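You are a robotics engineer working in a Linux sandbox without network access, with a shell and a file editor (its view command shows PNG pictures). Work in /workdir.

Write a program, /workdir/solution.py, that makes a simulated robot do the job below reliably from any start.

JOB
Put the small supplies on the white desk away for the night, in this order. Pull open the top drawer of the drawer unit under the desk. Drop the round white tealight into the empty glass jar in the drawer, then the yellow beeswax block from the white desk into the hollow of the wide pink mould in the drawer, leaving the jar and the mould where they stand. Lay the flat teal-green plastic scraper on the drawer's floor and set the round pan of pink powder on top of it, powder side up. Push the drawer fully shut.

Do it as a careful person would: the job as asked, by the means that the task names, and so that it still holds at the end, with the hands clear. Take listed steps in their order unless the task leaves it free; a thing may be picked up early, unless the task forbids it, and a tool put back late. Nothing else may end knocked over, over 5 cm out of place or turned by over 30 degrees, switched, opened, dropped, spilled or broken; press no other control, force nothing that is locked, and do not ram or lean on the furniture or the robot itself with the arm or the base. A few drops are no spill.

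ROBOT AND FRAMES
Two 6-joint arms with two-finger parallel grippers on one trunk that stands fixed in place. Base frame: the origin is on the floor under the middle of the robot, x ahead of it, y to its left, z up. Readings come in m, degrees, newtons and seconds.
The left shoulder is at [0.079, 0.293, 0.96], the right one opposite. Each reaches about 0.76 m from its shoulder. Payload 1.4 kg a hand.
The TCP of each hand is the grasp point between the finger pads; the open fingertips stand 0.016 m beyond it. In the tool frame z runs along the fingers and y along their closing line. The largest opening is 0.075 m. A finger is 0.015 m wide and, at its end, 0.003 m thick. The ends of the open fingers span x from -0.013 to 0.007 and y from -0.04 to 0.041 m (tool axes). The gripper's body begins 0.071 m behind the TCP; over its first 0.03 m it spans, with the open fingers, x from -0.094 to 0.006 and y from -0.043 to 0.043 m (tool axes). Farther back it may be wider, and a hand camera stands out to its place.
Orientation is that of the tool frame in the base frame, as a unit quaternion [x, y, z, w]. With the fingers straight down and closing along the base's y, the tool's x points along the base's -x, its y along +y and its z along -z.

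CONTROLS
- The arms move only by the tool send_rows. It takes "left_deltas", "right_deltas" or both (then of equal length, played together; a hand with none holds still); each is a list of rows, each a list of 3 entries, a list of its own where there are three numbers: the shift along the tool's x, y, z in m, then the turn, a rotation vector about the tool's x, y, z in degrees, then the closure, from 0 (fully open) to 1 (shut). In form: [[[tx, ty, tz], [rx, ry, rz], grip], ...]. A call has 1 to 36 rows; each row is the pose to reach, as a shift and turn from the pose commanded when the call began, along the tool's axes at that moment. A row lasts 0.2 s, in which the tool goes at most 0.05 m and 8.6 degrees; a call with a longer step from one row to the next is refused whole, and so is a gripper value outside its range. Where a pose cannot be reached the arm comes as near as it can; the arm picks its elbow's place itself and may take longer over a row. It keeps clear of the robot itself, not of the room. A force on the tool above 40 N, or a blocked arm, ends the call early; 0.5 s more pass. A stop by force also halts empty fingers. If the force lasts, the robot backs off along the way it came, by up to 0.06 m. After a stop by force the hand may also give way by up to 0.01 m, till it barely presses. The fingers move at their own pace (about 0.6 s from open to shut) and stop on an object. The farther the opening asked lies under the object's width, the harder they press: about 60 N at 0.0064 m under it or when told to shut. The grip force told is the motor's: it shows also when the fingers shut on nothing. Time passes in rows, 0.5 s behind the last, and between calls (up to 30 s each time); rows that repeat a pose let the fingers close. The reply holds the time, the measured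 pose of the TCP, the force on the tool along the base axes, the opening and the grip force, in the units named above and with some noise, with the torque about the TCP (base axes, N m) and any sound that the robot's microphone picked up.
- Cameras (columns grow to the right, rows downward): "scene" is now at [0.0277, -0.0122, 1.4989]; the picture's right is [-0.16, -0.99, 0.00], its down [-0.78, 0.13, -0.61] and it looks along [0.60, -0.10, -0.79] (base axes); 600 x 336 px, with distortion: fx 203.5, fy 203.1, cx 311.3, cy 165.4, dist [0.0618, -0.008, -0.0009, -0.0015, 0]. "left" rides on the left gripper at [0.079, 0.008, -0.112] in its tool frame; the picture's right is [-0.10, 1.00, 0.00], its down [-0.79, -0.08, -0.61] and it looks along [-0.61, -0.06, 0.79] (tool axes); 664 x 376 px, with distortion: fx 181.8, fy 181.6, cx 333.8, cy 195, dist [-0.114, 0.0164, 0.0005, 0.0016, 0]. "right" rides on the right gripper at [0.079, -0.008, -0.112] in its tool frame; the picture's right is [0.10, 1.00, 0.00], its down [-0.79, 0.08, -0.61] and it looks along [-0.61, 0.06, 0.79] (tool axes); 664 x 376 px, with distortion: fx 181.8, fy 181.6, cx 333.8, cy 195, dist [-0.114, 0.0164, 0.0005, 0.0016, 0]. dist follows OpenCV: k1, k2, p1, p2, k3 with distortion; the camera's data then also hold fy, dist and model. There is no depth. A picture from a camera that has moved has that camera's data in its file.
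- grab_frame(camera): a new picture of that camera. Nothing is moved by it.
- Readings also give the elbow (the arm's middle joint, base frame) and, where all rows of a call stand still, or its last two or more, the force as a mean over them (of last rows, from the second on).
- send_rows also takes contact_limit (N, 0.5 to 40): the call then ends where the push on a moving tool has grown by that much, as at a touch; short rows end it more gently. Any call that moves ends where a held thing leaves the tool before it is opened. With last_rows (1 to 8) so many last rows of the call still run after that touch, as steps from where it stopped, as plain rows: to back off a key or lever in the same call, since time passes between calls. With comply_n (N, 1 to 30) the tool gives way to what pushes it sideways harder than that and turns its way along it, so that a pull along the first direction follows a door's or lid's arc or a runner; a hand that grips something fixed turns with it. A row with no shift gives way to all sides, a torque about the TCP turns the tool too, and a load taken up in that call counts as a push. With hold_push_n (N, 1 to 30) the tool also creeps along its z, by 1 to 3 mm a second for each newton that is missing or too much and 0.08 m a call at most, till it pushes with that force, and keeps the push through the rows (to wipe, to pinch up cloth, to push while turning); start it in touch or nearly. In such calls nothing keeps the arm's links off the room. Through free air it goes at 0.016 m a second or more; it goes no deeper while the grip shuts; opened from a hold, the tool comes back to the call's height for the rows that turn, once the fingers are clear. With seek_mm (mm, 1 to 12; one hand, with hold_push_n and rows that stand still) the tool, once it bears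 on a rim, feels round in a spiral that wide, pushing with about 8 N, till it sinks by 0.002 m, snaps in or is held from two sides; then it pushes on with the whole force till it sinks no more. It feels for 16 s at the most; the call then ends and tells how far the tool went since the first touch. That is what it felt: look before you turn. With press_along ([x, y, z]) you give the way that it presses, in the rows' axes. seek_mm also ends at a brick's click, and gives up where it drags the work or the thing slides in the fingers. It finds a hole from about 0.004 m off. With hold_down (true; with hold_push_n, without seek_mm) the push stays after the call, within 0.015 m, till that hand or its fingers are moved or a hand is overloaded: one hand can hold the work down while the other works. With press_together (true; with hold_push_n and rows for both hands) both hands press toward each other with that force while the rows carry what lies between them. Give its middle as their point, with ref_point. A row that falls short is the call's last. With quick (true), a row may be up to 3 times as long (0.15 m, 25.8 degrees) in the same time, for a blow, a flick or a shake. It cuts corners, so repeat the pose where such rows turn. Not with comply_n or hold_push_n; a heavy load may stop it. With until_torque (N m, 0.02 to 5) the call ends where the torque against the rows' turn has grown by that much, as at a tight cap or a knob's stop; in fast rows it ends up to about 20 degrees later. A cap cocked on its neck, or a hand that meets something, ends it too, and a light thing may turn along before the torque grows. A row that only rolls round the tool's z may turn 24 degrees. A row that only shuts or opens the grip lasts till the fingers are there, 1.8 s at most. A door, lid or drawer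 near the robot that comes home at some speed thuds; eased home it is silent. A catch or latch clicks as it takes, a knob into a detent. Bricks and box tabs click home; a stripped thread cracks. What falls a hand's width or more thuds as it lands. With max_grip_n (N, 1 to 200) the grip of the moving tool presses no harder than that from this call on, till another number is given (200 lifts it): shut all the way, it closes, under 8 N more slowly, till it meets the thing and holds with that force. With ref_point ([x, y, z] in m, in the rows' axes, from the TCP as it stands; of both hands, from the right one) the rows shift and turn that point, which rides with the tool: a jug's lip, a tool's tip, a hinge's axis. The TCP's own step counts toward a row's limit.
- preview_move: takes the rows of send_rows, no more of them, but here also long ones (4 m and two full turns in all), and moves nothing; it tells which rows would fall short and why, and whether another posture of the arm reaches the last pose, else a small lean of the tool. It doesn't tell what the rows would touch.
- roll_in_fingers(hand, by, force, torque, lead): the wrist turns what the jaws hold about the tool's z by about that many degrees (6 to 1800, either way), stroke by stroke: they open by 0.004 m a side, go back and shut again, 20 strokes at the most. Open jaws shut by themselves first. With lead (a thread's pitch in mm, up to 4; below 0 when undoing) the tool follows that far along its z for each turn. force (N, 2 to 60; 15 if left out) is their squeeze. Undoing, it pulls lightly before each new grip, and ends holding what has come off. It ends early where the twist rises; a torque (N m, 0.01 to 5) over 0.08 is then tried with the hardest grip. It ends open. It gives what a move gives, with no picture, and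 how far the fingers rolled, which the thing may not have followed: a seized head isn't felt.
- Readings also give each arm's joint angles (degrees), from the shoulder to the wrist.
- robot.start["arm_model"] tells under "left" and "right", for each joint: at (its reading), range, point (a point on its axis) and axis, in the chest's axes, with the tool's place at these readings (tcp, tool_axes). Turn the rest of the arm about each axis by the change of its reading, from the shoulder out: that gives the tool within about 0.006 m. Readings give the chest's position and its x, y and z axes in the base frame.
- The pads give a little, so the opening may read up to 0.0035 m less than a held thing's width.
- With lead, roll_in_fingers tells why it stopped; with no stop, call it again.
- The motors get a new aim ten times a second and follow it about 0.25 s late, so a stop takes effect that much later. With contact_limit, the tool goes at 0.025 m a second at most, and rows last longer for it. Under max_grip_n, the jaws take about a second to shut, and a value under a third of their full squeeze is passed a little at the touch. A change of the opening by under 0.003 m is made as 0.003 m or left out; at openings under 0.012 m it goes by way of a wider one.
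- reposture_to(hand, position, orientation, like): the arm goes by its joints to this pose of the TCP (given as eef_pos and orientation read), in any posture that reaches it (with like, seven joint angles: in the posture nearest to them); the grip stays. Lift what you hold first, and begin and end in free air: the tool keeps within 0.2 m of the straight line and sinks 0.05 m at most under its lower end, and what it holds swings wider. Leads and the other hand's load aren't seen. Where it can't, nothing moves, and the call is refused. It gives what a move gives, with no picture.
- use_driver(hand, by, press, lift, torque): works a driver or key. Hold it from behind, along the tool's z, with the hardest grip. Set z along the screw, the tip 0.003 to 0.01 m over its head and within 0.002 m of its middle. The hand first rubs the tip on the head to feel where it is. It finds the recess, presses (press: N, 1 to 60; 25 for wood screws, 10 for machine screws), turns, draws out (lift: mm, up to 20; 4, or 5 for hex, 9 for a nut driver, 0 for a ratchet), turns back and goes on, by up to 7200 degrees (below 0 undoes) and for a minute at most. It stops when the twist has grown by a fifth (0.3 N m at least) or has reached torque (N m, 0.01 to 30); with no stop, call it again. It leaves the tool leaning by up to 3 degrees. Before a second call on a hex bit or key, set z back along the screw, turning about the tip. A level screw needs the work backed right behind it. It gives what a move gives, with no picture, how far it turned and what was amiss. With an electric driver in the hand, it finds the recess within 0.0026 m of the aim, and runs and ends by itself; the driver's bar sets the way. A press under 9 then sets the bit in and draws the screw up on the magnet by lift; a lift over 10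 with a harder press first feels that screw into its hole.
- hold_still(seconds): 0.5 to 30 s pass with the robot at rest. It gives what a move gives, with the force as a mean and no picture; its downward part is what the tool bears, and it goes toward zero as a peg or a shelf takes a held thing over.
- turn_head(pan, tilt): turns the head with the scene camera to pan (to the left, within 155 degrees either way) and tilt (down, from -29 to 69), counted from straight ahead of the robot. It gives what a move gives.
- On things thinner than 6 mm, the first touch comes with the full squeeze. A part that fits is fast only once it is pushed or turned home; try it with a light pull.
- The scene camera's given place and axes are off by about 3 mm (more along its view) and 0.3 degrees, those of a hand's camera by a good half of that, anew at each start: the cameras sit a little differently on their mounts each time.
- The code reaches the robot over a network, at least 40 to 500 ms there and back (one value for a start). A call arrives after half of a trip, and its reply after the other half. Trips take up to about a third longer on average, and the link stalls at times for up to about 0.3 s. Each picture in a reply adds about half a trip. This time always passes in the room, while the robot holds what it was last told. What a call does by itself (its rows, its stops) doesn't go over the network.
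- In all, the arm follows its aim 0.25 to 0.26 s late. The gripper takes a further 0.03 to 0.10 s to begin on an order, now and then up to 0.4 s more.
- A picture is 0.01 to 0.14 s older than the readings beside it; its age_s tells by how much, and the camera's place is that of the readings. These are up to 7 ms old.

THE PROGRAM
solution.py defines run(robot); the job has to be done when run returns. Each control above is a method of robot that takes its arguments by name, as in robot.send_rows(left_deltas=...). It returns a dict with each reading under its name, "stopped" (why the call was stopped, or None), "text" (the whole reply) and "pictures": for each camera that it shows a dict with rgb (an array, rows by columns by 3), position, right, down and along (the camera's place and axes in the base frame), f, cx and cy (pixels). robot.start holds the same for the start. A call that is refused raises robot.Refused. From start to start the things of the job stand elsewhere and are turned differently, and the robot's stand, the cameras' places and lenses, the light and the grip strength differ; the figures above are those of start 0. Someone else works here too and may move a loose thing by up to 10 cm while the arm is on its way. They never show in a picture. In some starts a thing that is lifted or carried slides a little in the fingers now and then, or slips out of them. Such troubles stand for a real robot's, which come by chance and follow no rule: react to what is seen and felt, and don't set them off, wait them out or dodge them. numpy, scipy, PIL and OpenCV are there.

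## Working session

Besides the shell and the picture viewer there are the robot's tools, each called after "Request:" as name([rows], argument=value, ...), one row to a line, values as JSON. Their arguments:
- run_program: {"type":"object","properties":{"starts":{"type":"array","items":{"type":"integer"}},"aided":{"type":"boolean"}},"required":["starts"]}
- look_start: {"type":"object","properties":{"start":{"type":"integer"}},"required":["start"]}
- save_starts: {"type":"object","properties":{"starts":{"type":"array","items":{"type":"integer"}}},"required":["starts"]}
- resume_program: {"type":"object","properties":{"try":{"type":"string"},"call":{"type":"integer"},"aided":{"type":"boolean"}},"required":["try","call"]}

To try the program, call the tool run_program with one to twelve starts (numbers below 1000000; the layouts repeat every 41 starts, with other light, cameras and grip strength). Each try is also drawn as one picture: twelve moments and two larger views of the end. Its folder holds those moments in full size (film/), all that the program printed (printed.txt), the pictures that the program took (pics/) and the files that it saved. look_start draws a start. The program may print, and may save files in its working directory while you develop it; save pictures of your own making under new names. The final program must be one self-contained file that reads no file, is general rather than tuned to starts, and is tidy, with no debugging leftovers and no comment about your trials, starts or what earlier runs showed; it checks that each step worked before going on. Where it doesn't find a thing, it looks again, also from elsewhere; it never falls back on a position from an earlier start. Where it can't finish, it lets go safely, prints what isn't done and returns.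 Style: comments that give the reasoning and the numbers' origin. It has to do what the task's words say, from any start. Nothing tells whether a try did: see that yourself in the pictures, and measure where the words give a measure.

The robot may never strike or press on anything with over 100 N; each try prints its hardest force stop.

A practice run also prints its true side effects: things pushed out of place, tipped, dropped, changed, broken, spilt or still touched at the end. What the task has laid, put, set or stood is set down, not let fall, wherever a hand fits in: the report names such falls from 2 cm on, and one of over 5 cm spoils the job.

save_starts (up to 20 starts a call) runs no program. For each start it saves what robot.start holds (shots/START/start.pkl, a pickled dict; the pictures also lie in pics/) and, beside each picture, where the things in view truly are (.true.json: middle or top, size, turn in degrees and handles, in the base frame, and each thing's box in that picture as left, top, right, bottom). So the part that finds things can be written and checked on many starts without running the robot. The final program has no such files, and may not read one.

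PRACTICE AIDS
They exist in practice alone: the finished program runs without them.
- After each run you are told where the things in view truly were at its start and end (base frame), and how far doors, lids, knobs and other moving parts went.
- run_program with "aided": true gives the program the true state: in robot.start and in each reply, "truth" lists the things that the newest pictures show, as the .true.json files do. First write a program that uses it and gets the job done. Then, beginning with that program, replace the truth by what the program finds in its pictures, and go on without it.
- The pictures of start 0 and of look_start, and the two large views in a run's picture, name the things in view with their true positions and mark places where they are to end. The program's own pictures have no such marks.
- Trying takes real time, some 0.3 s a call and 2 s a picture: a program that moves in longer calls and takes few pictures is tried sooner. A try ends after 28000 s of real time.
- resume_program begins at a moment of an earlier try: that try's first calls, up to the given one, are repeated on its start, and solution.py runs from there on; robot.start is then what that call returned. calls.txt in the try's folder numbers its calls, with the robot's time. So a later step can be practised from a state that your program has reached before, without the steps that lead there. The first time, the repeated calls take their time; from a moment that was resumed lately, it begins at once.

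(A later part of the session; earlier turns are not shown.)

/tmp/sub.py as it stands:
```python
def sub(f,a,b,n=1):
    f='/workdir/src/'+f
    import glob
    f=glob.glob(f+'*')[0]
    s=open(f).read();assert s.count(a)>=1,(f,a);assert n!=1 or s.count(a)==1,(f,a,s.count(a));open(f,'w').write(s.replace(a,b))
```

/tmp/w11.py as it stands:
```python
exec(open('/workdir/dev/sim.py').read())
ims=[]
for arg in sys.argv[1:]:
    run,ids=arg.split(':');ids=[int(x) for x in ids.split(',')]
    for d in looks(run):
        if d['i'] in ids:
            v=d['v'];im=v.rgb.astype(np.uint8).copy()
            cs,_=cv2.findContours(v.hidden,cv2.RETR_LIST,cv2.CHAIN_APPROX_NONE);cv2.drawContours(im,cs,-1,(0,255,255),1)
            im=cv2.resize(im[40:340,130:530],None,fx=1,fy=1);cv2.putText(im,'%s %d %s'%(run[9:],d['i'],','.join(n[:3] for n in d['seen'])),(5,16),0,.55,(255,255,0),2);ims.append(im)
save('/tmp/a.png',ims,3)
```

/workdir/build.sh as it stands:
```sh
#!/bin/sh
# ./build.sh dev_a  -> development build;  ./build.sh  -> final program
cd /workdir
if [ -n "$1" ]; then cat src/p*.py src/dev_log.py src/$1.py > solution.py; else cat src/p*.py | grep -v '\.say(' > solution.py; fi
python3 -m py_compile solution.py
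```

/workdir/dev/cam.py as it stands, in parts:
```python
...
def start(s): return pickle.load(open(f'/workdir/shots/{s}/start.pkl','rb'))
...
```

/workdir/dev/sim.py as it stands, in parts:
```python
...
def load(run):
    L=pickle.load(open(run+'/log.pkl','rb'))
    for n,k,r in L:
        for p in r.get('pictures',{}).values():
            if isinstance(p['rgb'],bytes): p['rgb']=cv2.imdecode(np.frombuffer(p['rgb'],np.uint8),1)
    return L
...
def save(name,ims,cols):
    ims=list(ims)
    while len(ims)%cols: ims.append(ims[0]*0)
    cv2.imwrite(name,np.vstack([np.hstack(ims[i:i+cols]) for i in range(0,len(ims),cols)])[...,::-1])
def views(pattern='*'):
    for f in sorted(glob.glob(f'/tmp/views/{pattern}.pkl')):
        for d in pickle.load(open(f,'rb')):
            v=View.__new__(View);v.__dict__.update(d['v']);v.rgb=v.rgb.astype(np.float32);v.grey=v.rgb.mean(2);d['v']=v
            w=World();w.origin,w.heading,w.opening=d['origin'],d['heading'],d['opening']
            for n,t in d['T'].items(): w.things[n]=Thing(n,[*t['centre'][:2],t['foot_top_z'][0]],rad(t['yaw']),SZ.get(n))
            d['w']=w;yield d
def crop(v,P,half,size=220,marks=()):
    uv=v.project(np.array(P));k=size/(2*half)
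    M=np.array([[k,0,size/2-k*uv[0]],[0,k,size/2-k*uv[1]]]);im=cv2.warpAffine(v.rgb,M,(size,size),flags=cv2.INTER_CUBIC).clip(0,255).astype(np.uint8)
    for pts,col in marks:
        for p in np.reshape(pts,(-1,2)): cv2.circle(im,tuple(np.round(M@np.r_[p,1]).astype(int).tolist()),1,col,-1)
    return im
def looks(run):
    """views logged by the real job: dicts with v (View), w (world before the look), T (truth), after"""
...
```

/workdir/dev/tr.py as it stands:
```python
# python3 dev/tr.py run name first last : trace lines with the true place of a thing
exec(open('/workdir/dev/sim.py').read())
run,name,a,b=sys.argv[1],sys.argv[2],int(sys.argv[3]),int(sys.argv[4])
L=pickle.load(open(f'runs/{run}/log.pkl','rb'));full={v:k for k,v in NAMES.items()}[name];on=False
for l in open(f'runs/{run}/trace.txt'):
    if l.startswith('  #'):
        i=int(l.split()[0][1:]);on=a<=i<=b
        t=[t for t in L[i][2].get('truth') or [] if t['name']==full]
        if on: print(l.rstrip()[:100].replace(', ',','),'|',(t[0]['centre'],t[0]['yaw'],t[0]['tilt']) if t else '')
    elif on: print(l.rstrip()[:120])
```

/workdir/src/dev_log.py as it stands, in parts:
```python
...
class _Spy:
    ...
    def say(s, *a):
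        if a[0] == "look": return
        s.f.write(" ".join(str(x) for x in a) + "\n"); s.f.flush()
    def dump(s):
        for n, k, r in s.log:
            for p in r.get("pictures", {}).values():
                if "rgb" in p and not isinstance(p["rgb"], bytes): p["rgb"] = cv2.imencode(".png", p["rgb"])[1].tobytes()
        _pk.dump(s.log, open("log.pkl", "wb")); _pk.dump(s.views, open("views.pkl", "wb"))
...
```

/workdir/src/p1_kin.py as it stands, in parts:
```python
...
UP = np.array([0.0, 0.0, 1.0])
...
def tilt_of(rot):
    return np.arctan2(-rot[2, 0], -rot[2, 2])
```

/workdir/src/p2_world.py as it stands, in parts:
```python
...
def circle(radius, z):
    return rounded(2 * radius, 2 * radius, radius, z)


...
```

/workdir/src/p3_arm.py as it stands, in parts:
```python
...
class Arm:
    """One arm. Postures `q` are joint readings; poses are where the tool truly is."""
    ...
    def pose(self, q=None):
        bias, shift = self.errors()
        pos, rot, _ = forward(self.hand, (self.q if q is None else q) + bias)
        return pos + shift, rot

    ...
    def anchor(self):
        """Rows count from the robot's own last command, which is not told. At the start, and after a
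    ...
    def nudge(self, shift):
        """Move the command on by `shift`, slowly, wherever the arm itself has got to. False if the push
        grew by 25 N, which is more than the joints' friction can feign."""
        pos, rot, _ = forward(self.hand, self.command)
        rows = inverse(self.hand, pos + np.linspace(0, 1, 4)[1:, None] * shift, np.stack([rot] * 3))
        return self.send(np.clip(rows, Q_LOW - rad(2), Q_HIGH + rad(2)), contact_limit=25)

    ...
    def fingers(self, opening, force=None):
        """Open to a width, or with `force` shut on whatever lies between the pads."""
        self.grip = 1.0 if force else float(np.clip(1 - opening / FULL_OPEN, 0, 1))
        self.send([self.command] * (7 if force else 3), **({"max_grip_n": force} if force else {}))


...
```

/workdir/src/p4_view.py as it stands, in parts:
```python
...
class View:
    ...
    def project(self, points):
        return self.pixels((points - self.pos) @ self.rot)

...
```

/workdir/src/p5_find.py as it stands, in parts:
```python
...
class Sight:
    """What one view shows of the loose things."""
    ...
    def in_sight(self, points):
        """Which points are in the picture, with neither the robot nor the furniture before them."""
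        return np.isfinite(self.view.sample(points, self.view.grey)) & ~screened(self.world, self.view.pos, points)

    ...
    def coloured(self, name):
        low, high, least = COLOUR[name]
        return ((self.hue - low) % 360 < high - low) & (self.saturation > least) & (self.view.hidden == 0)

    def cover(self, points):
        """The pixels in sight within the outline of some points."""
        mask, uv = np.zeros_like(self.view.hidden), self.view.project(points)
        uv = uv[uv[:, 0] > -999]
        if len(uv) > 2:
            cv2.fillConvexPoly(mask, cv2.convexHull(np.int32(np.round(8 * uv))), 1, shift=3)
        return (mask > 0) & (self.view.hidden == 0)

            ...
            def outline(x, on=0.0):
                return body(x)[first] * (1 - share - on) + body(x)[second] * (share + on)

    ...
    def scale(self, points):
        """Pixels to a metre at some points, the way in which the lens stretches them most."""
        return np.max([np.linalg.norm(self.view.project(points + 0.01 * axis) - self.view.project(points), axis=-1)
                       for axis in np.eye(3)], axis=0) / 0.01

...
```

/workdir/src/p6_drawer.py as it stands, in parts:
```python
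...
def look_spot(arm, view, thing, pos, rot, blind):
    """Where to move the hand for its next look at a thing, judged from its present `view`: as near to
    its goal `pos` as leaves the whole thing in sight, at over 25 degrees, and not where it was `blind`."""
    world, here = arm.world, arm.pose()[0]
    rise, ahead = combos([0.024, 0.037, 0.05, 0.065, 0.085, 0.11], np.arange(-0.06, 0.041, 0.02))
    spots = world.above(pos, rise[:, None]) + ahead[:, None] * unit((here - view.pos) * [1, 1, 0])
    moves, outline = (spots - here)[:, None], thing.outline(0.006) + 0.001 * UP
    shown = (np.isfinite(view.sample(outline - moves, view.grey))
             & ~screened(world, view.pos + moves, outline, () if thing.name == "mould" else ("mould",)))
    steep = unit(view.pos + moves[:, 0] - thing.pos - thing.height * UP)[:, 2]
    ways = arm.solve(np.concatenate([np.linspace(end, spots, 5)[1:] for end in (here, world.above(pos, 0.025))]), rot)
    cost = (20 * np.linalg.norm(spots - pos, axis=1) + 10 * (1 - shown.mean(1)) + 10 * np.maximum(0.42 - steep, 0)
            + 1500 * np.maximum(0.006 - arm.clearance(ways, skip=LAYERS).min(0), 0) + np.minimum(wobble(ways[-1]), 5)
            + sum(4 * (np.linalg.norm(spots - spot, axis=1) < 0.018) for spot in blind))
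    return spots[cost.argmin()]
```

```bash
cd /workdir && python3 dev/tr.py 026_start33 pan 186 196 | cut -c1-110; grep '!! 192' runs/026_start33/trace.txt | cut -c1-300; awk '/^move pan/{f=1} f' runs/026_start37/trace.txt | grep -v -e hold_still -e grab_frame | cut -c1-110 | sed -n 12,40p; python3 dev/tr.py 026_start38 pan 58 72 | cut -c1-100; python3 dev/tr.py 026_start39 scraper 196 214 | cut -c1-140
```

```text
  #186 326.7 r n=33 [0.4172,0.2324,0.5915] F[-5.3,-10.0,10.3] w=0.0113 g=34.8 | ([0.394, 0.487, 0.55], -153.0,
  #187 327.9 r n=3 [0.4167,0.241,0.5916] F[-4.9,-9.9,8.7] w=0.0113 g=34.8 | ([0.394, 0.495, 0.55], -153.0, 0)
  #188 329.1 r n=3 [0.4165,0.2486,0.5919] F[-2.4,-7.2,7.4] w=0.0113 g=35.6 | ([0.394, 0.503, 0.55], -153.0, 0)
  #189 330.3 r n=3 [0.4165,0.2575,0.5924] F[-0.8,-5.1,4.5] w=0.0113 g=34.8 | ([0.394, 0.511, 0.55], -153.0, 0)
  #190 331.7 r n=3 [0.4188,0.2605,0.5921] F[3.6,2.6,-1.0] w=0.0115 g=34.9 stopped in row 3 (righ | ([0.394, 0.
!! 190 stopped in row 3 (right hand): the force on the tool passed its limit at 52 N (the readings are from af
  #191 332.5 r n=0 [0.4189,0.2599,0.5923] F[-1.2,-2.2,1.7] w=0.0113 g=34.6 | ([0.394, 0.514, 0.55], -153.0, 0)
  #192 333.8 r n=3 [0.4193,0.2604,0.5927] F[5.7,7.7,-5.9] w=0.0113 g=35.1 stopped in row 3 (righ | ([0.394, 0.
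!! 192 stopped in row 3 (right hand): the force on the tool changed by as much as was asked; the commanded pos
  #193 334.6 r n=0 [0.4196,0.2596,0.5922] F[-1.8,-2.2,1.2] w=0.0113 g=34.6 | ([0.394, 0.514, 0.55], -153.0, 0)
opening 0.0 -0.0007669727276170546 2 0.0113
  #194 335.8 r n=3 [0.4217,0.2569,0.5935] F[6.1,11.2,-11.2] w=0.0115 g=35.0 | ([0.394, 0.513, 0.55], -153.0, 0
  #195 337.2 r n=3 [0.4204,0.2566,0.5934] F[1.3,3.8,-4.4] w=0.0423 g=0.1 | ([0.394, 0.513, 0.55], -153.0, 0)
  #196 340.3 r n=12 [0.3933,0.2191,0.6204] F[3.2,3.8,-6.3] w=0.0423 g=0.1 | ([0.394, 0.513, 0.55], -153.0, 0)
!! 192 stopped in row 3 (right hand): the force on the tool changed by as much as was asked; the commanded pose now lies on the row's line, as far along as the tool got ["stopped in row 3 (right hand): the force on the tool changed by as much as was asked; the commanded pose now lies on the row's li
borne [0.0001 0.     0.0035]
  #187 414.5 l n=7 [0.2055, 0.3653, 0.7659] F[-0.7, -0.2, 1.5] w=0.0484 g=24.6  
grip 0.0484 0.05 [-0.0003  0.0004  0.0034]
  #188 416.9 l n=7 [0.2075, 0.3645, 0.8117] F[0.1, 0.0, -3.5] w=0.0484 g=24.6  
  #189 425.6 l n=31 [0.4658, 0.016, 0.6393] F[-2.3, 5.0, 4.0] w=0.0484 g=24.9  
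L191 l jar[-4,-6] mou[-5,-4] rol peg sh[-8  3  3] 0.2s
  #192 430.2 l n=7 [0.4655, 0.0148, 0.5864] F[-3.1, 3.2, 2.6] w=0.0484 g=24.9  
L194 l jar[-4,-6] mou[-5,-4] rol peg sh[-8  3  2] 1.7s
  #195 435.8 l n=4 [0.4454, 0.0099, 0.5867] F[1.6, -1.5, -2.6] w=0.0484 g=24.1  
L197 l jar[-4,-6] mou[-5,-5] rol peg sh[-8  4  1] 0.3s
  #198 440.6 l n=7 [0.4445, 0.0102, 0.6425] F[3.2, -3.2, -4.3] w=0.0484 g=24.5  
  #199 447.8 l n=29 [0.2093, 0.3657, 0.8132] F[3.7, -1.3, -2.1] w=0.0484 g=24.8  
L201 l rol peg sh[-8  4  1] 0.5s
  #202 452.1 l n=4 [0.2072, 0.3652, 0.7877] F[-1.2, 0.0, 2.6] w=0.0484 g=24.9  
  #203 453.8 l n=4 [0.2073, 0.3648, 0.7716] F[0.1, 0.5, 1.8] w=0.0484 g=24.7  
  #204 455.4 l n=3 [0.2061, 0.3652, 0.7679] F[-1.6, 0.1, 0.9] w=0.0484 g=24.2  
  #205 456.7 l n=2 [0.2056, 0.3646, 0.766] F[-1.7, 0.1, 2.6] w=0.0484 g=25.0  
  #206 458.0 l n=2 [0.2059, 0.3638, 0.7653] F[-0.2, 1.4, 5.1] w=0.0484 g=24.7  
  #207 459.2 l n=1 [0.2051, 0.3652, 0.7661] F[-1.1, -1.7, 1.2] w=0.0484 g=24.6  
borne [-0.0019 -0.0002  0.0019]
release 0.0484 [-0.0019 -0.0002  0.0019]
  #208 460.9 l n=3 [0.207, 0.367, 0.7665] F[2.3, 0.2, -0.1] w=0.0622 g=0.1  
  #209 463.3 l n=7 [0.2069, 0.3657, 0.8144] F[0.5, -0.1, -1.9] w=0.0624 g=0.0  
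  #210 465.1 l n=3 [0.208, 0.3651, 0.8153] F[-0.2, 0.1, -0.5] w=0.075 g=0.1  
L212 l pan[-11,-4] rol peg sh[-8  4  2] 0.5s
  #213 469.1 l n=3 [0.2082, 0.365, 0.8153] F[-1.1, -0.4, -0.4] w=0.075 g=0.0  
  #214 474.2 l n=20 [0.4465, -0.0163, 0.7034] F[1.6, -0.3, 0.9] w=0.075 g=0.1  
L216 l jar[-4,-6] mou[-5,-5] scr[-4,-5] rol peg sh[-10   5   2] 0.3s
move pan left [-25. -25. 330. 225.] [0.4728 0.019  0.544 ] True
  #58 123.2 l n=26 [0.0667,0.532,1.0277] F[0.8,3.2,2.4] w=0.0749 g=0.1 | ([0.211, 0.445, 0.756], -17
  #59 128.8 r n=24 [0.5079,-0.1469,0.6956] F[-6.1,-2.0,2.4] w=0.0749 g=0.1 | ([0.211, 0.445, 0.756],
  #60 hold_still {'seconds': 0.5} | ([0.211, 0.445, 0.756], -171.0, 0)
  #61 grab_frame {'camera': 'right'} | ([0.211, 0.445, 0.756], -171.0, 0)
L61 r jar[10,-3] rol peg sh[ 8 -5  2] 0.3s
move tealight right [ 60.  60. 135.  30.] [ 0.5402 -0.0359  0.603 ] True
  #62 131.7 r n=3 [0.5079,-0.1467,0.6957] F[-5.4,-1.3,1.7] w=0.0749 g=0.0 | ([0.211, 0.445, 0.756], 
  #63 138.9 r n=32 [0.2081,0.2628,0.8152] F[1.2,2.9,0.0] w=0.0749 g=0.0  ["right hand out of rea | (
!! 63  ["right hand out of reach, approached as far as the arm can: row 32 (row 32: the arm would me
  #64 139.8 r n=0 [0.2083,0.2625,0.8151] F[-0.7,0.4,-0.5] w=0.0749 g=0.0 | ([0.211, 0.445, 0.756], -
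  #65 hold_still {'seconds': 0.5} | ([0.211, 0.445, 0.756], -171.0, 0)
  #66 grab_frame {'camera': 'right'} | ([0.211, 0.445, 0.756], -171.0, 0)
L66 r rol peg sh[ 8 -5  2] 0.3s
  #67 143.5 r n=7 [0.2457,0.2272,0.8021] F[-2.5,-3.7,1.6] w=0.0749 g=0.1 | ([0.211, 0.445, 0.756], -
  #68 hold_still {'seconds': 0.5} | ([0.211, 0.445, 0.756], -171.0, 0)
  #69 grab_frame {'camera': 'right'} | ([0.211, 0.445, 0.756], -171.0, 0)
L69 r rol peg sh[ 8 -5  2] 0.2s
  #70 147.0 r n=9 [0.205,0.2649,0.7951] F[-3.1,-8.0,1.4] w=0.0749 g=0.0  ["right hand out of rea | (
!! 70  ["right hand out of reach, approached as far as the arm can: row 6 (row 6: the arm would meet
  #71 147.8 r n=0 [0.2058,0.2647,0.7958] F[-1.6,-3.2,0.2] w=0.0749 g=0.0 | ([0.211, 0.445, 0.756], -
  #72 hold_still {'seconds': 0.5} | ([0.211, 0.445, 0.756], -171.0, 0)
  #196 grab_frame {'camera': 'right'} | ([0.515, 0.178, 0.753], 43.0, 0)
L196 r scr[7,9] rol peg sh[11  9 -8] 0.2s
  #197 342.0 r n=6 [0.504,0.1818,0.7892] F[3.6,3.5,0.7] w=0.075 g=0.0 | ([0.515, 0.178, 0.753], 43.0, 0)
  #198 343.2 r n=3 [0.5041,0.1813,0.7834] F[0.1,0.2,0.7] w=0.075 g=0.0 | ([0.515, 0.178, 0.753], 43.0, 0)
  #199 344.1 r n=2 [0.5035,0.1805,0.7833] F[0.0,-0.5,-2.0] w=0.075 g=0.1 | ([0.515, 0.178, 0.753], 43.0, 0)
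  #200 345.1 r n=2 [0.5038,0.1807,0.7834] F[0.9,0.3,-0.8] w=0.075 g=0.0 | ([0.515, 0.178, 0.753], 43.0, 0)
  #201 346.1 r n=2 [0.5035,0.1808,0.7837] F[-3.9,-3.8,-1.0] w=0.075 g=0.0 | ([0.515, 0.178, 0.753], 43.0, 0)
  #202 347.0 r n=2 [0.505,0.1828,0.7885] F[-4.8,-5.9,0.5] w=0.075 g=0.1 | ([0.515, 0.178, 0.753], 43.0, 0)
  #203 348.0 r n=2 [0.5018,0.1799,0.7808] F[-1.5,-1.5,-0.8] w=0.075 g=0.2 | ([0.515, 0.178, 0.753], 43.0, 0)
  #204 349.0 r n=2 [0.5033,0.1804,0.7837] F[-3.0,-3.7,-0.5] w=0.075 g=0.0 | ([0.515, 0.178, 0.753], 43.0, 0)
  #205 349.9 r n=2 [0.5052,0.182,0.789] F[2.3,2.7,-0.3] w=0.075 g=0.1 | ([0.515, 0.178, 0.753], 43.0, 0)
  #206 351.0 r n=2 [0.5042,0.1817,0.7882] F[2.6,2.9,-0.6] w=0.075 g=0.0 | ([0.515, 0.178, 0.753], 43.0, 0)
  #207 352.0 r n=2 [0.5014,0.1797,0.7807] F[-4.1,-5.2,1.5] w=0.075 g=0.0 | ([0.515, 0.178, 0.753], 43.0, 0)
  #208 352.9 r n=2 [0.5009,0.1793,0.778] F[-2.6,-3.7,0.9] w=0.075 g=0.1 | ([0.515, 0.178, 0.753], 43.0, 0)
  #209 354.0 r n=2 [0.4999,0.1795,0.7775] F[-7.6,-8.5,3.8] w=0.075 g=0.1 | ([0.515, 0.178, 0.753], 43.0, 0)
  #210 354.8 r n=1 [0.5008,0.1793,0.7782] F[4.9,5.0,1.4] w=0.0749 g=0.1 | ([0.515, 0.178, 0.753], 43.0, 0)
borne [-0.0033 -0.0022 -0.0029]
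  #211 357.9 r n=7 [0.5003,0.1805,0.7775] F[1.2,1.2,1.4] w=0.0489 g=26.0 | ([0.514, 0.179, 0.753], 43.0, 0)
grip 0.0489 0.05 [-0.0038 -0.001  -0.0036]
  #212 360.0 r n=7 [0.5019,0.1807,0.8244] F[-6.1,-6.3,-2.5] w=0.0489 g=25.2 | ([0.517, 0.179, 0.799], 43.0, 1)
  #213 368.0 r n=30 [0.4259,-0.3714,0.6509] F[-1.4,0.9,-1.3] w=0.0489 g=25.8 | ([0.435, -0.384, 0.632], -60.0, 2)
  #214 hold_still {'seconds': 0.5} | ([0.435, -0.384, 0.632], -60.0, 2)
```

```bash
cd /workdir && python3 /tmp/w11.py 026_start37:191,194,197 && python3 - <<'E'
exec(open('/workdir/dev/sim.py').read())
for d in looks('026_start37'):
    if d['i'] in (191,194,197):
        s=Sight(d['v'],d['w']);t=d['w'].things['scraper'];print(d['i'],s.in_sight(t.outline(.006)+.001*UP).mean(),s.in_sight(t.outline(0)+.001*UP).mean(),d['pose'][0],t.pos)
E
```

```text
191 0.5 0.5 [0.469 0.019 0.638] [0.472 0.019 0.537]
194 0.5833333333333334 0.5416666666666666 [0.47  0.018 0.584] [0.472 0.019 0.537]
197 0.5 0.5 [0.45  0.014 0.584] [0.472 0.019 0.537]
```

View /tmp/a.png

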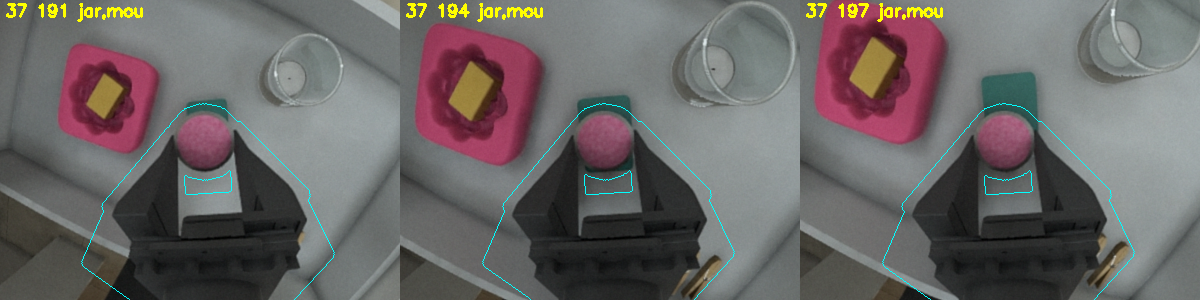

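```bash
cd /workdir && cat > /tmp/e9.py <<'E'
exec(open('/tmp/sub.py').read())
sub('p6','np.arange(-0.06, 0.041, 0.02))','np.arange(-0.06, 0.081, 0.02))')
sub('p6','''    moves, outline = (spots - here)[:, None], thing.outline(0.006) + 0.001 * UP
''','''    moves, outline = (spots - here)[:, None], thing.outline(0.006) + 0.001 * UP
    outline = np.vstack([outline, (outline + 2 * outline.mean(0)) / 3])
''')
sub('p3','''np.linspace(0, 1, 4)[1:, None] * shift, np.stack([rot] * 3))''','''np.linspace(0, 1, 7)[1:, None] * shift, np.stack([rot] * 6))''')
E
python3 /tmp/e9.py && cat > src/dev_e.py <<'E'
# emulate slips: the fingers open at a chosen moment of the n-th carry
import random as _rnd
_run = run
_follow = Arm.follow
_state = dict(plan=None, done=set())
def _f(self, path, speed=0.15, free=True, press=0.0):
    if self.load and self.load.thing.name not in _state["done"]:
        name = self.load.thing.name
        mode = _state["plan"].get(name)
        pos = self.pose(np.array(path))[0]
        rising = pos[-1, 2] - pos[0, 2] > 0.02 and np.linalg.norm(pos[-1, :2] - pos[0, :2]) < 0.02
        far = np.linalg.norm(pos[-1, :2] - pos[0, :2]) > 0.1
        if mode is not None and (mode == 0 and rising or mode > 0 and far):
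            k = max(2, int(len(path) * (mode or 0.6)))
            _follow(self, path[:k], speed, False)
            _state["done"].add(name)
            self.load = None
            self.fingers(self.width + 0.01)
            self.fingers(0, force=25)
            self.anchor()
            raise Slipped
    return _follow(self, path, speed, free, press)
Arm.follow = _f
def run(robot):
    robot = _Spy(robot)
    r = _rnd.Random(str(robot.start["left_eef_pos"]))
    _state["plan"] = dict(tealight=r.choice([0, 0.3, 0.6, 0.85]), block=r.choice([0, 0.3, 0.6, 0.85]), scraper=r.choice([0, 0.3, 0.6, 0.85]), pan=0)
    robot.say("PLAN", _state["plan"])
    try: _run(robot)
    except Exception: print(_tb.format_exc()[-600:]); robot.say(_tb.format_exc())
    robot.dump()
E
./build.sh dev_e
```

```text
(no output)
```

Request:
run_program(starts=[37,27,28,34,36,8], aided=true)

```text
start 37: the program ran to its end; ended at 1066 s after 435 calls; force stops 0; side effects: none; picture: runs/027_start37/film.png
truly, at the start (base frame, m): top drawer unit drawer middle [0.48, 0.508, 0.554], slid to 0.0 (shut 0.0, open 0.535); tealight middle [0.244, 0.272, 0.758], turned 107.0 degrees; yellow beeswax block middle [0.451, 0.38, 0.758], turned 95.0 degrees; green plastic wax scraper middle [0.213, 0.455, 0.753], turned 60.0 degrees; pan of pink mica middle [0.207, 0.366, 0.756], turned 92.0 degrees; red glue tape roller middle [0.469, 0.46, 0.758], turned 0.0 degrees; warming plate cord middle [0.34, 0.599, 0.757]; dial middle [0.49, 0.7, 0.798], turned to 0.0 degrees (shut 0.0, open 355.0); kitchen timer middle [0.49, 0.7, 0.767], turned 0.0 degrees; warming plate plug middle [0.658, 0.674, 0.807], turned 0.0 degrees
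truly, at the end (base frame, m): top drawer unit drawer middle [0.48, -0.027, 0.554], slid to 0.5349 (shut 0.0, open 0.535); tealight middle [0.568, -0.032, 0.553], turned 96.0 degrees; spare candle jar middle [0.57, -0.032, 0.571], turned -179.0 degrees; yellow beeswax block middle [0.463, 0.151, 0.56], turned -15.0 degrees; flat pink lotus mould middle [0.463, 0.154, 0.555], turned -174.0 degrees; green plastic wax scraper middle [0.473, 0.092, 0.562], turned 180.0 degrees; top drawer unit drawer inside top [0.48, 0.038, 0.537], turned 0.0 degrees; pan of pink mica middle [0.207, 0.366, 0.756], turned 92.0 degrees; blue hand fan middle [0.053, 0.725, 0.768], turned 16.0 degrees; warming plate middle [-0.163, 0.688, 0.804], turned 2.0 degrees; warming plate cord middle [0.34, 0.599, 0.757]
truly, parts that move: top drawer unit drawer slides from 0 (shut) to 535 (open) mm: 0 at the start, 0 to 535 on the way, 534.9 at the end; dial turns from 0 (shut) to 355 (open) degrees: 0 at the start, 0 to 0 on the way, 0 at the end; fan rotor turns from 0 (shut) to 360 (open) degrees: 0 at the start, 0 to 0 on the way, 0 at the end; middle drawer unit drawer slides from 0 (shut) to 535 (open) mm: 0 at the start, 0 to 0 on the way, 0 at the end; back wick peg jaw turns from 0 (shut) to 14 (open) degrees: -0 at the start, -0 to -0 on the way, -0 at the end; middle wick peg jaw turns from 0 (shut) to 14 (open) degrees: -0 at the start, -0 to -0 on the way, -0 at the end; front wick peg jaw turns from 0 (shut) to 14 (open) degrees: -0 at the start, -0 to -0 on the way, -0 at the end; wick case lid turns from 0 (shut) to 125 (open) degrees: -0 at the start, -0 to -0 on the way, -0 at the end
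Stopped because the scraper is nowhere to be seen. Not done: lay the scraper in the drawer; set the pan on the scraper; push the drawer shut.

start 27: the program ran to its end; ended at 685 s after 350 calls; force stops 0; side effects: none; picture: runs/027_start27/film.png
truly, at the start (base frame, m): top drawer unit drawer middle [0.84, 0.303, 0.554], slid to 0.0 (shut 0.0, open 0.535); tealight middle [0.611, 0.308, 0.758], turned 61.0 degrees; yellow beeswax block middle [0.65, 0.169, 0.758], turned -45.0 degrees; green plastic wax scraper middle [0.663, 0.513, 0.753], turned -149.0 degrees; pan of pink mica middle [0.521, 0.405, 0.756], turned -131.0 degrees
truly, at the end (base frame, m): top drawer unit drawer middle [0.84, 0.303, 0.554], slid to 0.0 (shut 0.0, open 0.535)
truly, parts that move: top drawer unit drawer slides from 0 (shut) to 535 (open) mm: 0 at the start, 0 to 535 on the way, 0 at the end; middle drawer unit drawer slides from 0 (shut) to 535 (open) mm: 0 at the start, 0 to 0 on the way, 0 at the end; back wick peg jaw turns from 0 (shut) to 14 (open) degrees: -0 at the start, -0 to -0 on the way, -0 at the end; middle wick peg jaw turns from 0 (shut) to 14 (open) degrees: -0 at the start, -0 to -0 on the way, -0 at the end; front wick peg jaw turns from 0 (shut) to 14 (open) degrees: -0 at the start, -0 to -0 on the way, -0 at the end; dial turns from 0 (shut) to 355 (open) degrees: 0 at the start, 0 to 0 on the way, 0 at the end; fan rotor turns from 0 (shut) to 360 (open) degrees: 0 at the start, 0 to 0 on the way, 0 at the end; wick case lid turns from 0 (shut) to 125 (open) degrees: -0 at the start, -0 to -0 on the way, -0 at the end

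start 28: the program ran to its end; ended at 1799 s after 789 calls; force stops 2, the hardest at 40 N; side effects: wax block was dropped, not set down; picture: runs/027_start28/film.png
truly, at the start (base frame, m): top drawer unit drawer middle [0.47, -0.558, 0.554], slid to 0.0 (shut 0.0, open 0.535); tealight middle [0.473, -0.433, 0.758], turned 171.0 degrees; yellow beeswax block middle [0.434, -0.337, 0.758], turned 150.0 degrees; green plastic wax scraper middle [0.404, -0.543, 0.753], turned 91.0 degrees; pan of pink mica middle [0.73, -0.329, 0.756], turned 45.0 degrees; red glue tape roller middle [0.355, -0.464, 0.758], turned 180.0 degrees; warming plate plug middle [0.292, -0.724, 0.807], turned -180.0 degrees; dial middle [0.46, -0.75, 0.798], turned to 0.0 degrees (shut 0.0, open 355.0); warming plate cord middle [0.61, -0.649, 0.757]; kitchen timer middle [0.46, -0.75, 0.767], turned -180.0 degrees
truly, at the end (base frame, m): top drawer unit drawer middle [0.47, -0.023, 0.554], slid to 0.535 (shut 0.0, open 0.535); tealight middle [0.516, -0.189, 0.553], turned -39.0 degrees; spare candle jar middle [0.514, -0.19, 0.571], turned -135.0 degrees; yellow beeswax block middle [0.482, -0.123, 0.56], turned 96.0 degrees; flat pink lotus mould middle [0.519, -0.046, 0.555], turned 103.0 degrees; green plastic wax scraper middle [0.404, -0.543, 0.753], turned 91.0 degrees; top drawer unit drawer inside top [0.47, -0.088, 0.537], turned -180.0 degrees; pan of pink mica middle [0.73, -0.329, 0.756], turned 45.0 degrees; warming plate plug middle [0.292, -0.724, 0.807], turned -180.0 degrees; red glue tape roller middle [0.355, -0.464, 0.758], turned 180.0 degrees
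truly, parts that move: top drawer unit drawer slides from 0 (shut) to 535 (open) mm: 0 at the start, 0 to 535 on the way, 535 at the end; dial turns from 0 (shut) to 355 (open) degrees: 0 at the start, 0 to 0 on the way, 0 at the end; middle drawer unit drawer slides from 0 (shut) to 535 (open) mm: 0 at the start, 0 to 0 on the way, 0 at the end; back wick peg jaw turns from 0 (shut) to 14 (open) degrees: -0 at the start, -0 to -0 on the way, -0 at the end; middle wick peg jaw turns from 0 (shut) to 14 (open) degrees: -0 at the start, -0 to -0 on the way, -0 at the end; front wick peg jaw turns from 0 (shut) to 14 (open) degrees: -0 at the start, -0 to -0 on the way, -0 at the end
Stopped because the block could not be put in its place. Not done: drop the beeswax block into the mould; lay the scraper in the drawer; set the pan on the scraper; push the drawer shut.

start 34: the program ran to its end; ended at 566 s after 283 calls; force stops 0; side effects: none; picture: runs/027_start34/film.png
truly, at the start (base frame, m): top drawer unit drawer middle [0.48, 0.408, 0.554], slid to 0.0 (shut 0.0, open 0.535); tealight middle [0.363, 0.293, 0.758], turned 32.0 degrees; yellow beeswax block middle [0.668, 0.181, 0.758], turned 149.0 degrees; green plastic wax scraper middle [0.459, 0.349, 0.753], turned -154.0 degrees; pan of pink mica middle [0.236, 0.231, 0.756], turned 85.0 degrees; warming plate cord middle [0.34, 0.499, 0.757]; red glue tape roller middle [0.595, 0.319, 0.758], turned 0.0 degrees; dial middle [0.49, 0.6, 0.798], turned to 0.0 degrees (shut 0.0, open 355.0); kitchen timer middle [0.49, 0.6, 0.767], turned 0.0 degrees
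truly, at the end (base frame, m): top drawer unit drawer middle [0.48, 0.408, 0.554], slid to 0.0 (shut 0.0, open 0.535); spare candle jar middle [0.525, 0.382, 0.571], turned -82.0 degrees; pan of pink mica middle [0.42, 0.458, 0.55], turned 69.0 degrees; blue hand fan middle [0.053, 0.625, 0.768], turned 16.0 degrees; fan rotor middle [0.039, 0.673, 0.768], turned to 0.0 degrees (shut 0.0, open 360.0); warming plate middle [-0.163, 0.588, 0.804], turned 2.0 degrees; warming plate cord middle [0.34, 0.499, 0.757]; tall rosebud mould middle [-0.046, 0.812, 0.78], turned 0.0 degrees; wick case lid middle [0.305, 0.768, 0.785], turned to -0.0 degrees (shut 0.0, open 125.0); cream wick case middle [0.307, 0.765, 0.765], turned -13.0 degrees
truly, parts that move: top drawer unit drawer slides from 0 (shut) to 535 (open) mm: 0 at the start, 0 to 535 on the way, 0 at the end; dial turns from 0 (shut) to 355 (open) degrees: 0 at the start, 0 to 0 on the way, 0 at the end; fan rotor turns from 0 (shut) to 360 (open) degrees: 0 at the start, 0 to 0 on the way, 0 at the end; wick case lid turns from 0 (shut) to 125 (open) degrees: -0 at the start, -0 to -0 on the way, -0 at the end; scale lamp key slides from 0 (shut) to 2 (open) mm: -0 at the start, -0 to -0 on the way, -0 at the end; middle drawer unit drawer slides from 0 (shut) to 535 (open) mm: 0 at the start, 0 to 0 on the way, 0 at the end; front wick peg jaw turns from 0 (shut) to 14 (open) degrees: -0 at the start, -0 to -0 on the way, -0 at the end; middle wick peg jaw turns from 0 (shut) to 14 (open) degrees: -0 at the start, -0 to -0 on the way, -0 at the end

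start 36: the program ran to its end; ended at 582 s after 321 calls; force stops 0; side effects: none; picture: runs/027_start36/film.png
truly, at the start (base frame, m): top drawer unit drawer middle [0.53, 0.558, 0.554], slid to 0.0 (shut 0.0, open 0.535); tealight middle [0.476, 0.387, 0.758], turned 27.0 degrees; yellow beeswax block middle [0.592, 0.431, 0.758], turned 12.0 degrees; green plastic wax scraper middle [0.508, 0.527, 0.753], turned 129.0 degrees; pan of pink mica middle [0.386, 0.351, 0.756], turned 108.0 degrees
truly, at the end (base frame, m): top drawer unit drawer middle [0.53, 0.558, 0.554], slid to 0.0001 (shut 0.0, open 0.535); warming plate middle [-0.113, 0.738, 0.804], turned 2.0 degrees; warming plate cord middle [0.39, 0.649, 0.757]
truly, parts that move: top drawer unit drawer slides from 0 (shut) to 535 (open) mm: 0 at the start, 0 to 535 on the way, 0.1 at the end; fan button slides from 0 (shut) to 2 (open) mm: -0 at the start, -0 to -0 on the way, -0 at the end; fan rotor turns from 0 (shut) to 360 (open) degrees: 0 at the start, 0 to 0 on the way, 0 at the end; middle drawer unit drawer slides from 0 (shut) to 535 (open) mm: 0 at the start, 0 to 0 on the way, 0 at the end; back wick peg jaw turns from 0 (shut) to 14 (open) degrees: -0 at the start, -0 to -0 on the way, -0 at the end; middle wick peg jaw turns from 0 (shut) to 14 (open) degrees: -0 at the start, -0 to -0 on the way, -0 at the end; front wick peg jaw turns from 0 (shut) to 14 (open) degrees: -0 at the start, -0 to -0 on the way, -0 at the end; dial turns from 0 (shut) to 355 (open) degrees: 0 at the start, 0 to 0 on the way, 0 at the end

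start 8: the program ran to its end; ended at 588 s after 323 calls; force stops 0; side effects: wax scraper was dropped, not set down; picture: runs/027_start8/film.png
truly, at the start (base frame, m): top drawer unit drawer middle [0.48, 0.508, 0.554], slid to 0.0 (shut 0.0, open 0.535); tealight middle [0.533, 0.326, 0.758], turned 172.0 degrees; yellow beeswax block middle [0.623, 0.33, 0.758], turned 136.0 degrees; green plastic wax scraper middle [0.41, 0.297, 0.753], turned -79.0 degrees; pan of pink mica middle [0.351, 0.403, 0.756], turned -178.0 degrees; warming plate cord middle [0.34, 0.599, 0.757]; red glue tape roller middle [0.595, 0.398, 0.758], turned 0.0 degrees; dial middle [0.49, 0.7, 0.798], turned to 0.0 degrees (shut 0.0, open 355.0); kitchen timer middle [0.49, 0.7, 0.767], turned 0.0 degrees
truly, at the end (base frame, m): top drawer unit drawer middle [0.48, 0.508, 0.554], slid to 0.0 (shut 0.0, open 0.535); blue hand fan middle [0.053, 0.725, 0.768], turned 16.0 degrees; warming plate middle [-0.163, 0.688, 0.804], turned 2.0 degrees; warming plate cord middle [0.34, 0.599, 0.757]
truly, parts that move: top drawer unit drawer slides from 0 (shut) to 535 (open) mm: 0 at the start, 0 to 535 on the way, 0 at the end; dial turns from 0 (shut) to 355 (open) degrees: 0 at the start, 0 to 0 on the way, 0 at the end; fan button slides from 0 (shut) to 2 (open) mm: -0 at the start, -0 to -0 on the way, -0 at the end; fan rotor turns from 0 (shut) to 360 (open) degrees: 0 at the start, 0 to 0 on the way, 0 at the end; middle drawer unit drawer slides from 0 (shut) to 535 (open) mm: 0 at the start, 0 to 0 on the way, 0 at the end; middle wick peg jaw turns from 0 (shut) to 14 (open) degrees: -0 at the start, -0 to -0 on the way, -0 at the end; front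 wick peg jaw turns from 0 (shut) to 14 (open) degrees: -0 at the start, -0 to -0 on the way, -0 at the end; back wick peg jaw turns from 0 (shut) to 14 (open) degrees: -0 at the start, -0 to -0 on the way, -0 at the end
```

```bash
cd /workdir && python3 dev/judge.py 027; grep -h PLAN runs/027*/trace.txt
```

```text
027_start8 hd-90 t586 tea 7 z0.542 t90|blk 3 z0.552 t0|scr z0.537|pan 2 z0.544 t0 |mv j0 m0 r0 |dr 0.0000 F13 moves 8 drags 0 slips 4 J [-0.42  0.13] M [-0.33 -0.06] 
027_start27 hd-135 t683 tea 8 z0.544 t0|blk 21 z0.552 t42|scr z0.537|pan 1 z0.544 t0 |mv j0 m5 r0 |dr 0.0000 F29 moves 7 drags 2 slips 4 J [-0.32  0.11] M [-0.38 -0.08] 
027_start28 hd90 t1792 tea 2 z0.544 t180|blk 85 z0.537 t90|scr z0.750|pan 390 z0.750 t0 |mv j3 m0 r0 |dr 0.5350 F27 moves 23 drags 12 slips 2 J [-0.44 -0.05] M [-0.3  -0.05] Stopped because the block could not be put in its place. Not done: dro
027_start34 hd-90 t0 tea 136 z0.572 t180|blk 8 z0.552 t0|scr z0.537|pan 1 z0.544 t0 |mv j0 m0 r0 |dr 0.0000 F25 moves 8 drags 0 slips 4 J [-0.25  0.05] M [-0.43  0.03] 
027_start36 hd-90 t0 tea 1 z0.544 t0|blk 11 z0.552 t24|scr z0.537|pan 1 z0.544 t0 |mv j0 m0 r0 |dr 0.0001 F16 moves 7 drags 1 slips 4 J [-0.25  0.09] M [-0.46 -0.07] 
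027_start37 hd-90 t1064 tea 2 z0.544 t0|blk 3 z0.552 t0|scr z0.537|pan 373 z0.750 t0 |mv j0 m1 r0 |dr 0.5349 F17 moves 6 drags 2 slips 3 J [-0.27  0.09] M [-0.46 -0.02] Stopped because the scraper is nowhere to be seen. Not done: lay the s
PLAN {'tealight': 0.85, 'block': 0.85, 'scraper': 0.6, 'pan': 0}
PLAN {'tealight': 0.85, 'block': 0.6, 'scraper': 0.85, 'pan': 0}
PLAN {'tealight': 0.85, 'block': 0.85, 'scraper': 0.85, 'pan': 0}
PLAN {'tealight': 0.6, 'block': 0.85, 'scraper': 0.6, 'pan': 0}
PLAN {'tealight': 0.3, 'block': 0, 'scraper': 0.85, 'pan': 0}
PLAN {'tealight': 0.85, 'block': 0.3, 'scraper': 0.3, 'pan': 0}
```

```bash
cd /workdir && cat > /tmp/w19.py <<'E'
exec(open('/workdir/dev/sim.py').read())
import os
from multiprocessing import Pool
def one(run):
    out=[];prev=None
    for d in looks(run):
        ld=d['load']
        if not ld or ld['name']=='tealight': prev=None;continue
        if prev==ld['name']: continue
        prev=n=ld['name'];v=d['v'];pos,rot=d['pose'];s=Sight(v,d['w']);v.hidden[:]=0
        c=pos+rot@ld['middle'];P=pos+(ld['middle']+ld['shape'])@rot.T
        if n=='pan': P=c+circle(.0217,.006)
        cov=s.cover(P);near=cv2.dilate(np.uint8(cov),np.ones((21,21)))>0
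        m=s.coloured(n)&near;dark=(v.grey<np.percentile(v.grey,99)*.2)&~m
        cov&=~dark
        if m.sum()<20 or cov.sum()<20: out.append((run,d['i'],n,np.degrees(tilt_of(rot)),None,None,None));continue
        off=np.argwhere(m).mean(0)-np.argwhere(cov).mean(0)
        im=crop(v,c,60,150,[(v.project(P),(0,255,0))])
        out.append((run,d['i'],n,np.degrees(tilt_of(rot)),off/s.scale(c)*1000,m.sum()/cov.sum(),im))
    return out
runs=[os.path.basename(os.path.dirname(f)) for f in sorted(glob.glob('/workdir/runs/02[1456]*/views.pkl')+glob.glob('/workdir/runs/01[46]*/views.pkl'))]
with Pool(2) as p: R=sum(p.map(one,runs),[])
ims=[]
for n in('block','scraper','pan'):
    X=[r for r in R if r[2]==n and r[4] is not None];O=np.array([r[4] for r in X]);print(n,len(X),'none',sum(r[2]==n and r[4] is None for r in R),O.mean(0),O.std(0))
    for k in np.argsort(-np.linalg.norm(O-np.median(O,0),axis=1))[:8]:
        r=X[k];im=r[6].copy();cv2.putText(im,'%s t%d %.0f'%(r[0][1:3]+r[0][8:],r[3],r[4][0]),(2,12),0,.42,(255,255,0),1);ims.append(im)
save('/tmp/a.png',ims,8)
E
python3 /tmp/w19.py
```

```text
block 50 none 19 [-0.759 -0.624] [1.369 1.165]
scraper 49 none 0 [-2.071 -0.449] [1.85  1.205]
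pan 56 none 0 [-0.699 -0.559] [1.657 1.321]
```

View /tmp/a.png

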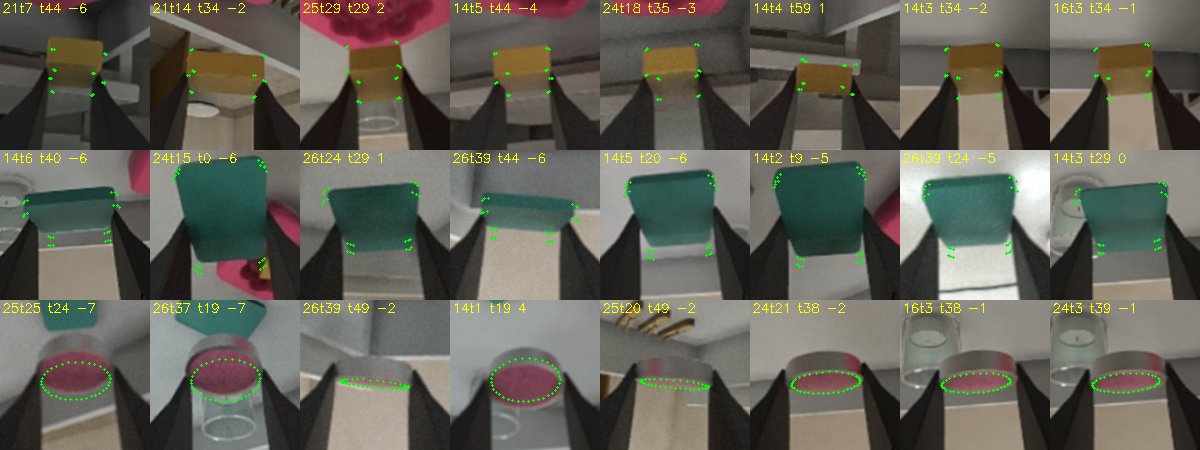

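```bash
cd /workdir && for s in 8 34; do echo "== $s"; grep -v '^  #' runs/027_start$s/trace.txt | grep -v -e '^held' -e '^drift' -e '^desk' -e '^borne' -e '^L' -e '^slide' -e '^opening' | cut -c1-110 ; done; python3 - <<'E'
exec(open('/workdir/dev/sim.py').read())
L=pickle.load(open('runs/027_start8/log.pkl','rb'));p=None
for i,(n,k,r) in enumerate(L):
    for t in r.get('truth') or []:
        if t['name'].startswith('green') and t['centre']!=p: p=t['centre'];print(i,p,t['tilt'],end=' | ')
E
```

```text
== 8
PLAN {'tealight': 0.85, 'block': 0.3, 'scraper': 0.3, 'pan': 0}
move tealight left [35. 35. 15.  0.] [0.6051 0.1148 0.603 ] True
grip 0.0367 0.038 [-0.0008 -0.0001 -0.0013]
SLIPPED
in jar 0.083643496
in jar 0.2298559
in jar 0.29939693
move block left [ 35.      35.     316.1636 300.    ] [0.4195 0.0299 0.569 ] True
grip 0.0294 0.03 [-0.0012 -0.0005 -0.0017]
!! 112  ['heard: thud']
SLIPPED
move block left [ 25.     25.    368.679 330.   ] [0.4195 0.0299 0.569 ] True
grip 0.0445 0.045 [-0.0029  0.0004 -0.0008]
release 0.0445 [-0.0004 -0.0006 -0.0003]
in mould 1126 1484
move scraper left [ 10.      10.     280.3668   0.    ] [0.3888 0.1714 0.537 ] True
move scraper left [ 10.      10.     279.1507   0.    ] [0.3888 0.1714 0.537 ] True
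grip 0.049 0.05 [-0.002  -0.0001  0.0002]
!! 176  ['heard: thud']
SLIPPED
move scraper left [ 30.      30.     428.9008  75.    ] [0.4488 0.1718 0.537 ] True
grip 0.049 0.05 [-0.0047  0.0005  0.007 ]
release 0.049 [0.0004 0.0005 0.0082]
move pan left [ 15.  15.   0. 345.] [0.4456 0.1636 0.544 ] True
grip 0.0485 0.05 [-0.0023 -0.0011  0.0023]
SLIPPED
move pan left [ 15.  15.   0. 345.] [0.4456 0.1636 0.544 ] True
grip 0.0485 0.05 [-0.0014 -0.0007  0.0023]
release 0.0485 [ 0.0013 -0.0003  0.0007]
on scraper 0.006896361005408614
!! 315  ['heard: click']
== 34
PLAN {'tealight': 0.85, 'block': 0.85, 'scraper': 0.85, 'pan': 0}
move tealight left [ 45.  45.  60. 315.] [ 0.5375 -0.1555  0.603 ] True
grip 0.0365 0.038 [-0.0005  0.0009 -0.0001]
SLIPPED
in jar 0.08960724
in jar 0.1416659
in jar 0.28689405
move block left [ 35.      35.     321.7739 330.    ] [0.5192 0.0298 0.569 ] True
grip 0.029 0.03 [-0.0002  0.0007 -0.0002]
!! 95  ['heard: thud']
SLIPPED
in mould 1043 1545
move scraper left [ 15.      15.     386.5628 345.    ] [ 0.4053 -0.0735  0.537 ] True
grip 0.049 0.05 [-0.0089 -0.002  -0.0054]
!! 118  ['heard: thud']
SLIPPED
move scraper right [ 30.      30.     353.1515  75.    ] [ 0.4353 -0.0735  0.537 ] True
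grip 0.049 0.05 [-0.0069 -0.0032 -0.0033]
release 0.049 [-0.005  -0.0026 -0.0006]
move pan left [ 20.  20.  75. 300.] [ 0.4309 -0.0776  0.544 ] True
!! 162  ["left hand out of reach, approached as far as the arm can: row 2 (row 2: the arm would meet the robot
!! 166  ["left hand out of reach, approached as far as the arm can: row 2 (row 2: the arm would meet the robot
!! 168  ["left hand out of reach, approached as far as the arm can: row 1 (row 1: the arm would meet the robot
!! 170  ["left hand out of reach, approached as far as the arm can: row 1 (row 1: the arm would meet the robot
!! 172  ["left hand out of reach, approached as far as the arm can: row 1 (row 1: the arm would meet the robot
!! 174  ["left hand out of reach, approached as far as the arm can: row 1 (row 1: the arm would meet the robot
!! 176  ["left hand out of reach, approached as far as the arm can: row 1 (row 1: the arm would meet the robot
grip 0.0 0.05 [ 0.0093 -0.0039  0.0494]
move pan left [  0.   0. 300.  60.] [ 0.4309 -0.0776  0.544 ] True
!! 192  ["left hand out of reach, approached as far as the arm can: row 1 (row 1: the arm would meet the robot
grip 0.0484 0.05 [ 0.0052 -0.0022  0.0057]
SLIPPED
move pan left [ 20.  20. 270. 300.] [ 0.4309 -0.0776  0.544 ] True
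!! 213  ["left hand out of reach, approached as far as the arm can: row 2 (row 2: the arm would meet the robot
!! 216  ["left hand out of reach, approached as far as the arm can: row 1 (row 1: the arm would meet the robot
!! 218  ["left hand out of reach, approached as far as the arm can: row 2 (row 2: the arm would meet the robot
!! 221  ["left hand out of reach, approached as far as the arm can: row 1 (row 1: the arm would meet the robot
!! 224  ["left hand out of reach, approached as far as the arm can: row 1 (row 1: the arm would meet the robot
grip 0.0 0.05 [ 0.0068 -0.0044  0.0234]
move pan right [30. 30. 90. 75.] [ 0.4309 -0.0776  0.544 ] True
grip 0.0484 0.05 [-0.0017 -0.0024 -0.0005]
release 0.0484 [-0.0008 -0.0006  0.0003]
on scraper 0.0019058966984868784
!! 276  ['heard: click']
0 [0.41, 0.297, 0.753] 0 | 153 [0.467, 0.296, 0.754] 0 | 154 [0.482, 0.296, 0.753] 0 | 173 [0.482, 0.296, 0.754] 0 | 174 [0.482, 0.296, 0.801] 0 | 175 [0.496, 0.181, 0.787] 0 | 176 [0.496, 0.18, 0.541] 0 | 206 [0.49, 0.183, 0.541] 0 | 207 [0.495, 0.155, 0.616] 3 | 208 [0.445, 0.15, 0.619] 4 | 211 [0.447, 0.164, 0.558] 4 | 212 [0.447, 0.168, 0.543] 4 | 213 [0.448, 0.168, 0.543] 4 | 214 [0.448, 0.168, 0.542] 2 | 215 [0.449, 0.168, 0.541] 1 | 218 [0.449, 0.169, 0.541] 1 | 219 [0.449, 0.169, 0.542] 2 | 221 [0.448, 0.169, 0.542] 2 | 223 [0.448, 0.17, 0.542] 2 | 224 [0.448, 0.17, 0.541] 0 | 284 [0.449, 0.175, 0.541] 0 | 298 [0.449, 0.58, 0.541] 0 | 312 [0.449, 0.676, 0.541] 0 | 313 [0.449, 0.682, 0.541] 0 | 314 [0.449, 0.692, 0.541] 0 | 315 [0.449, 0.71, 0.541] 0 | 
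```

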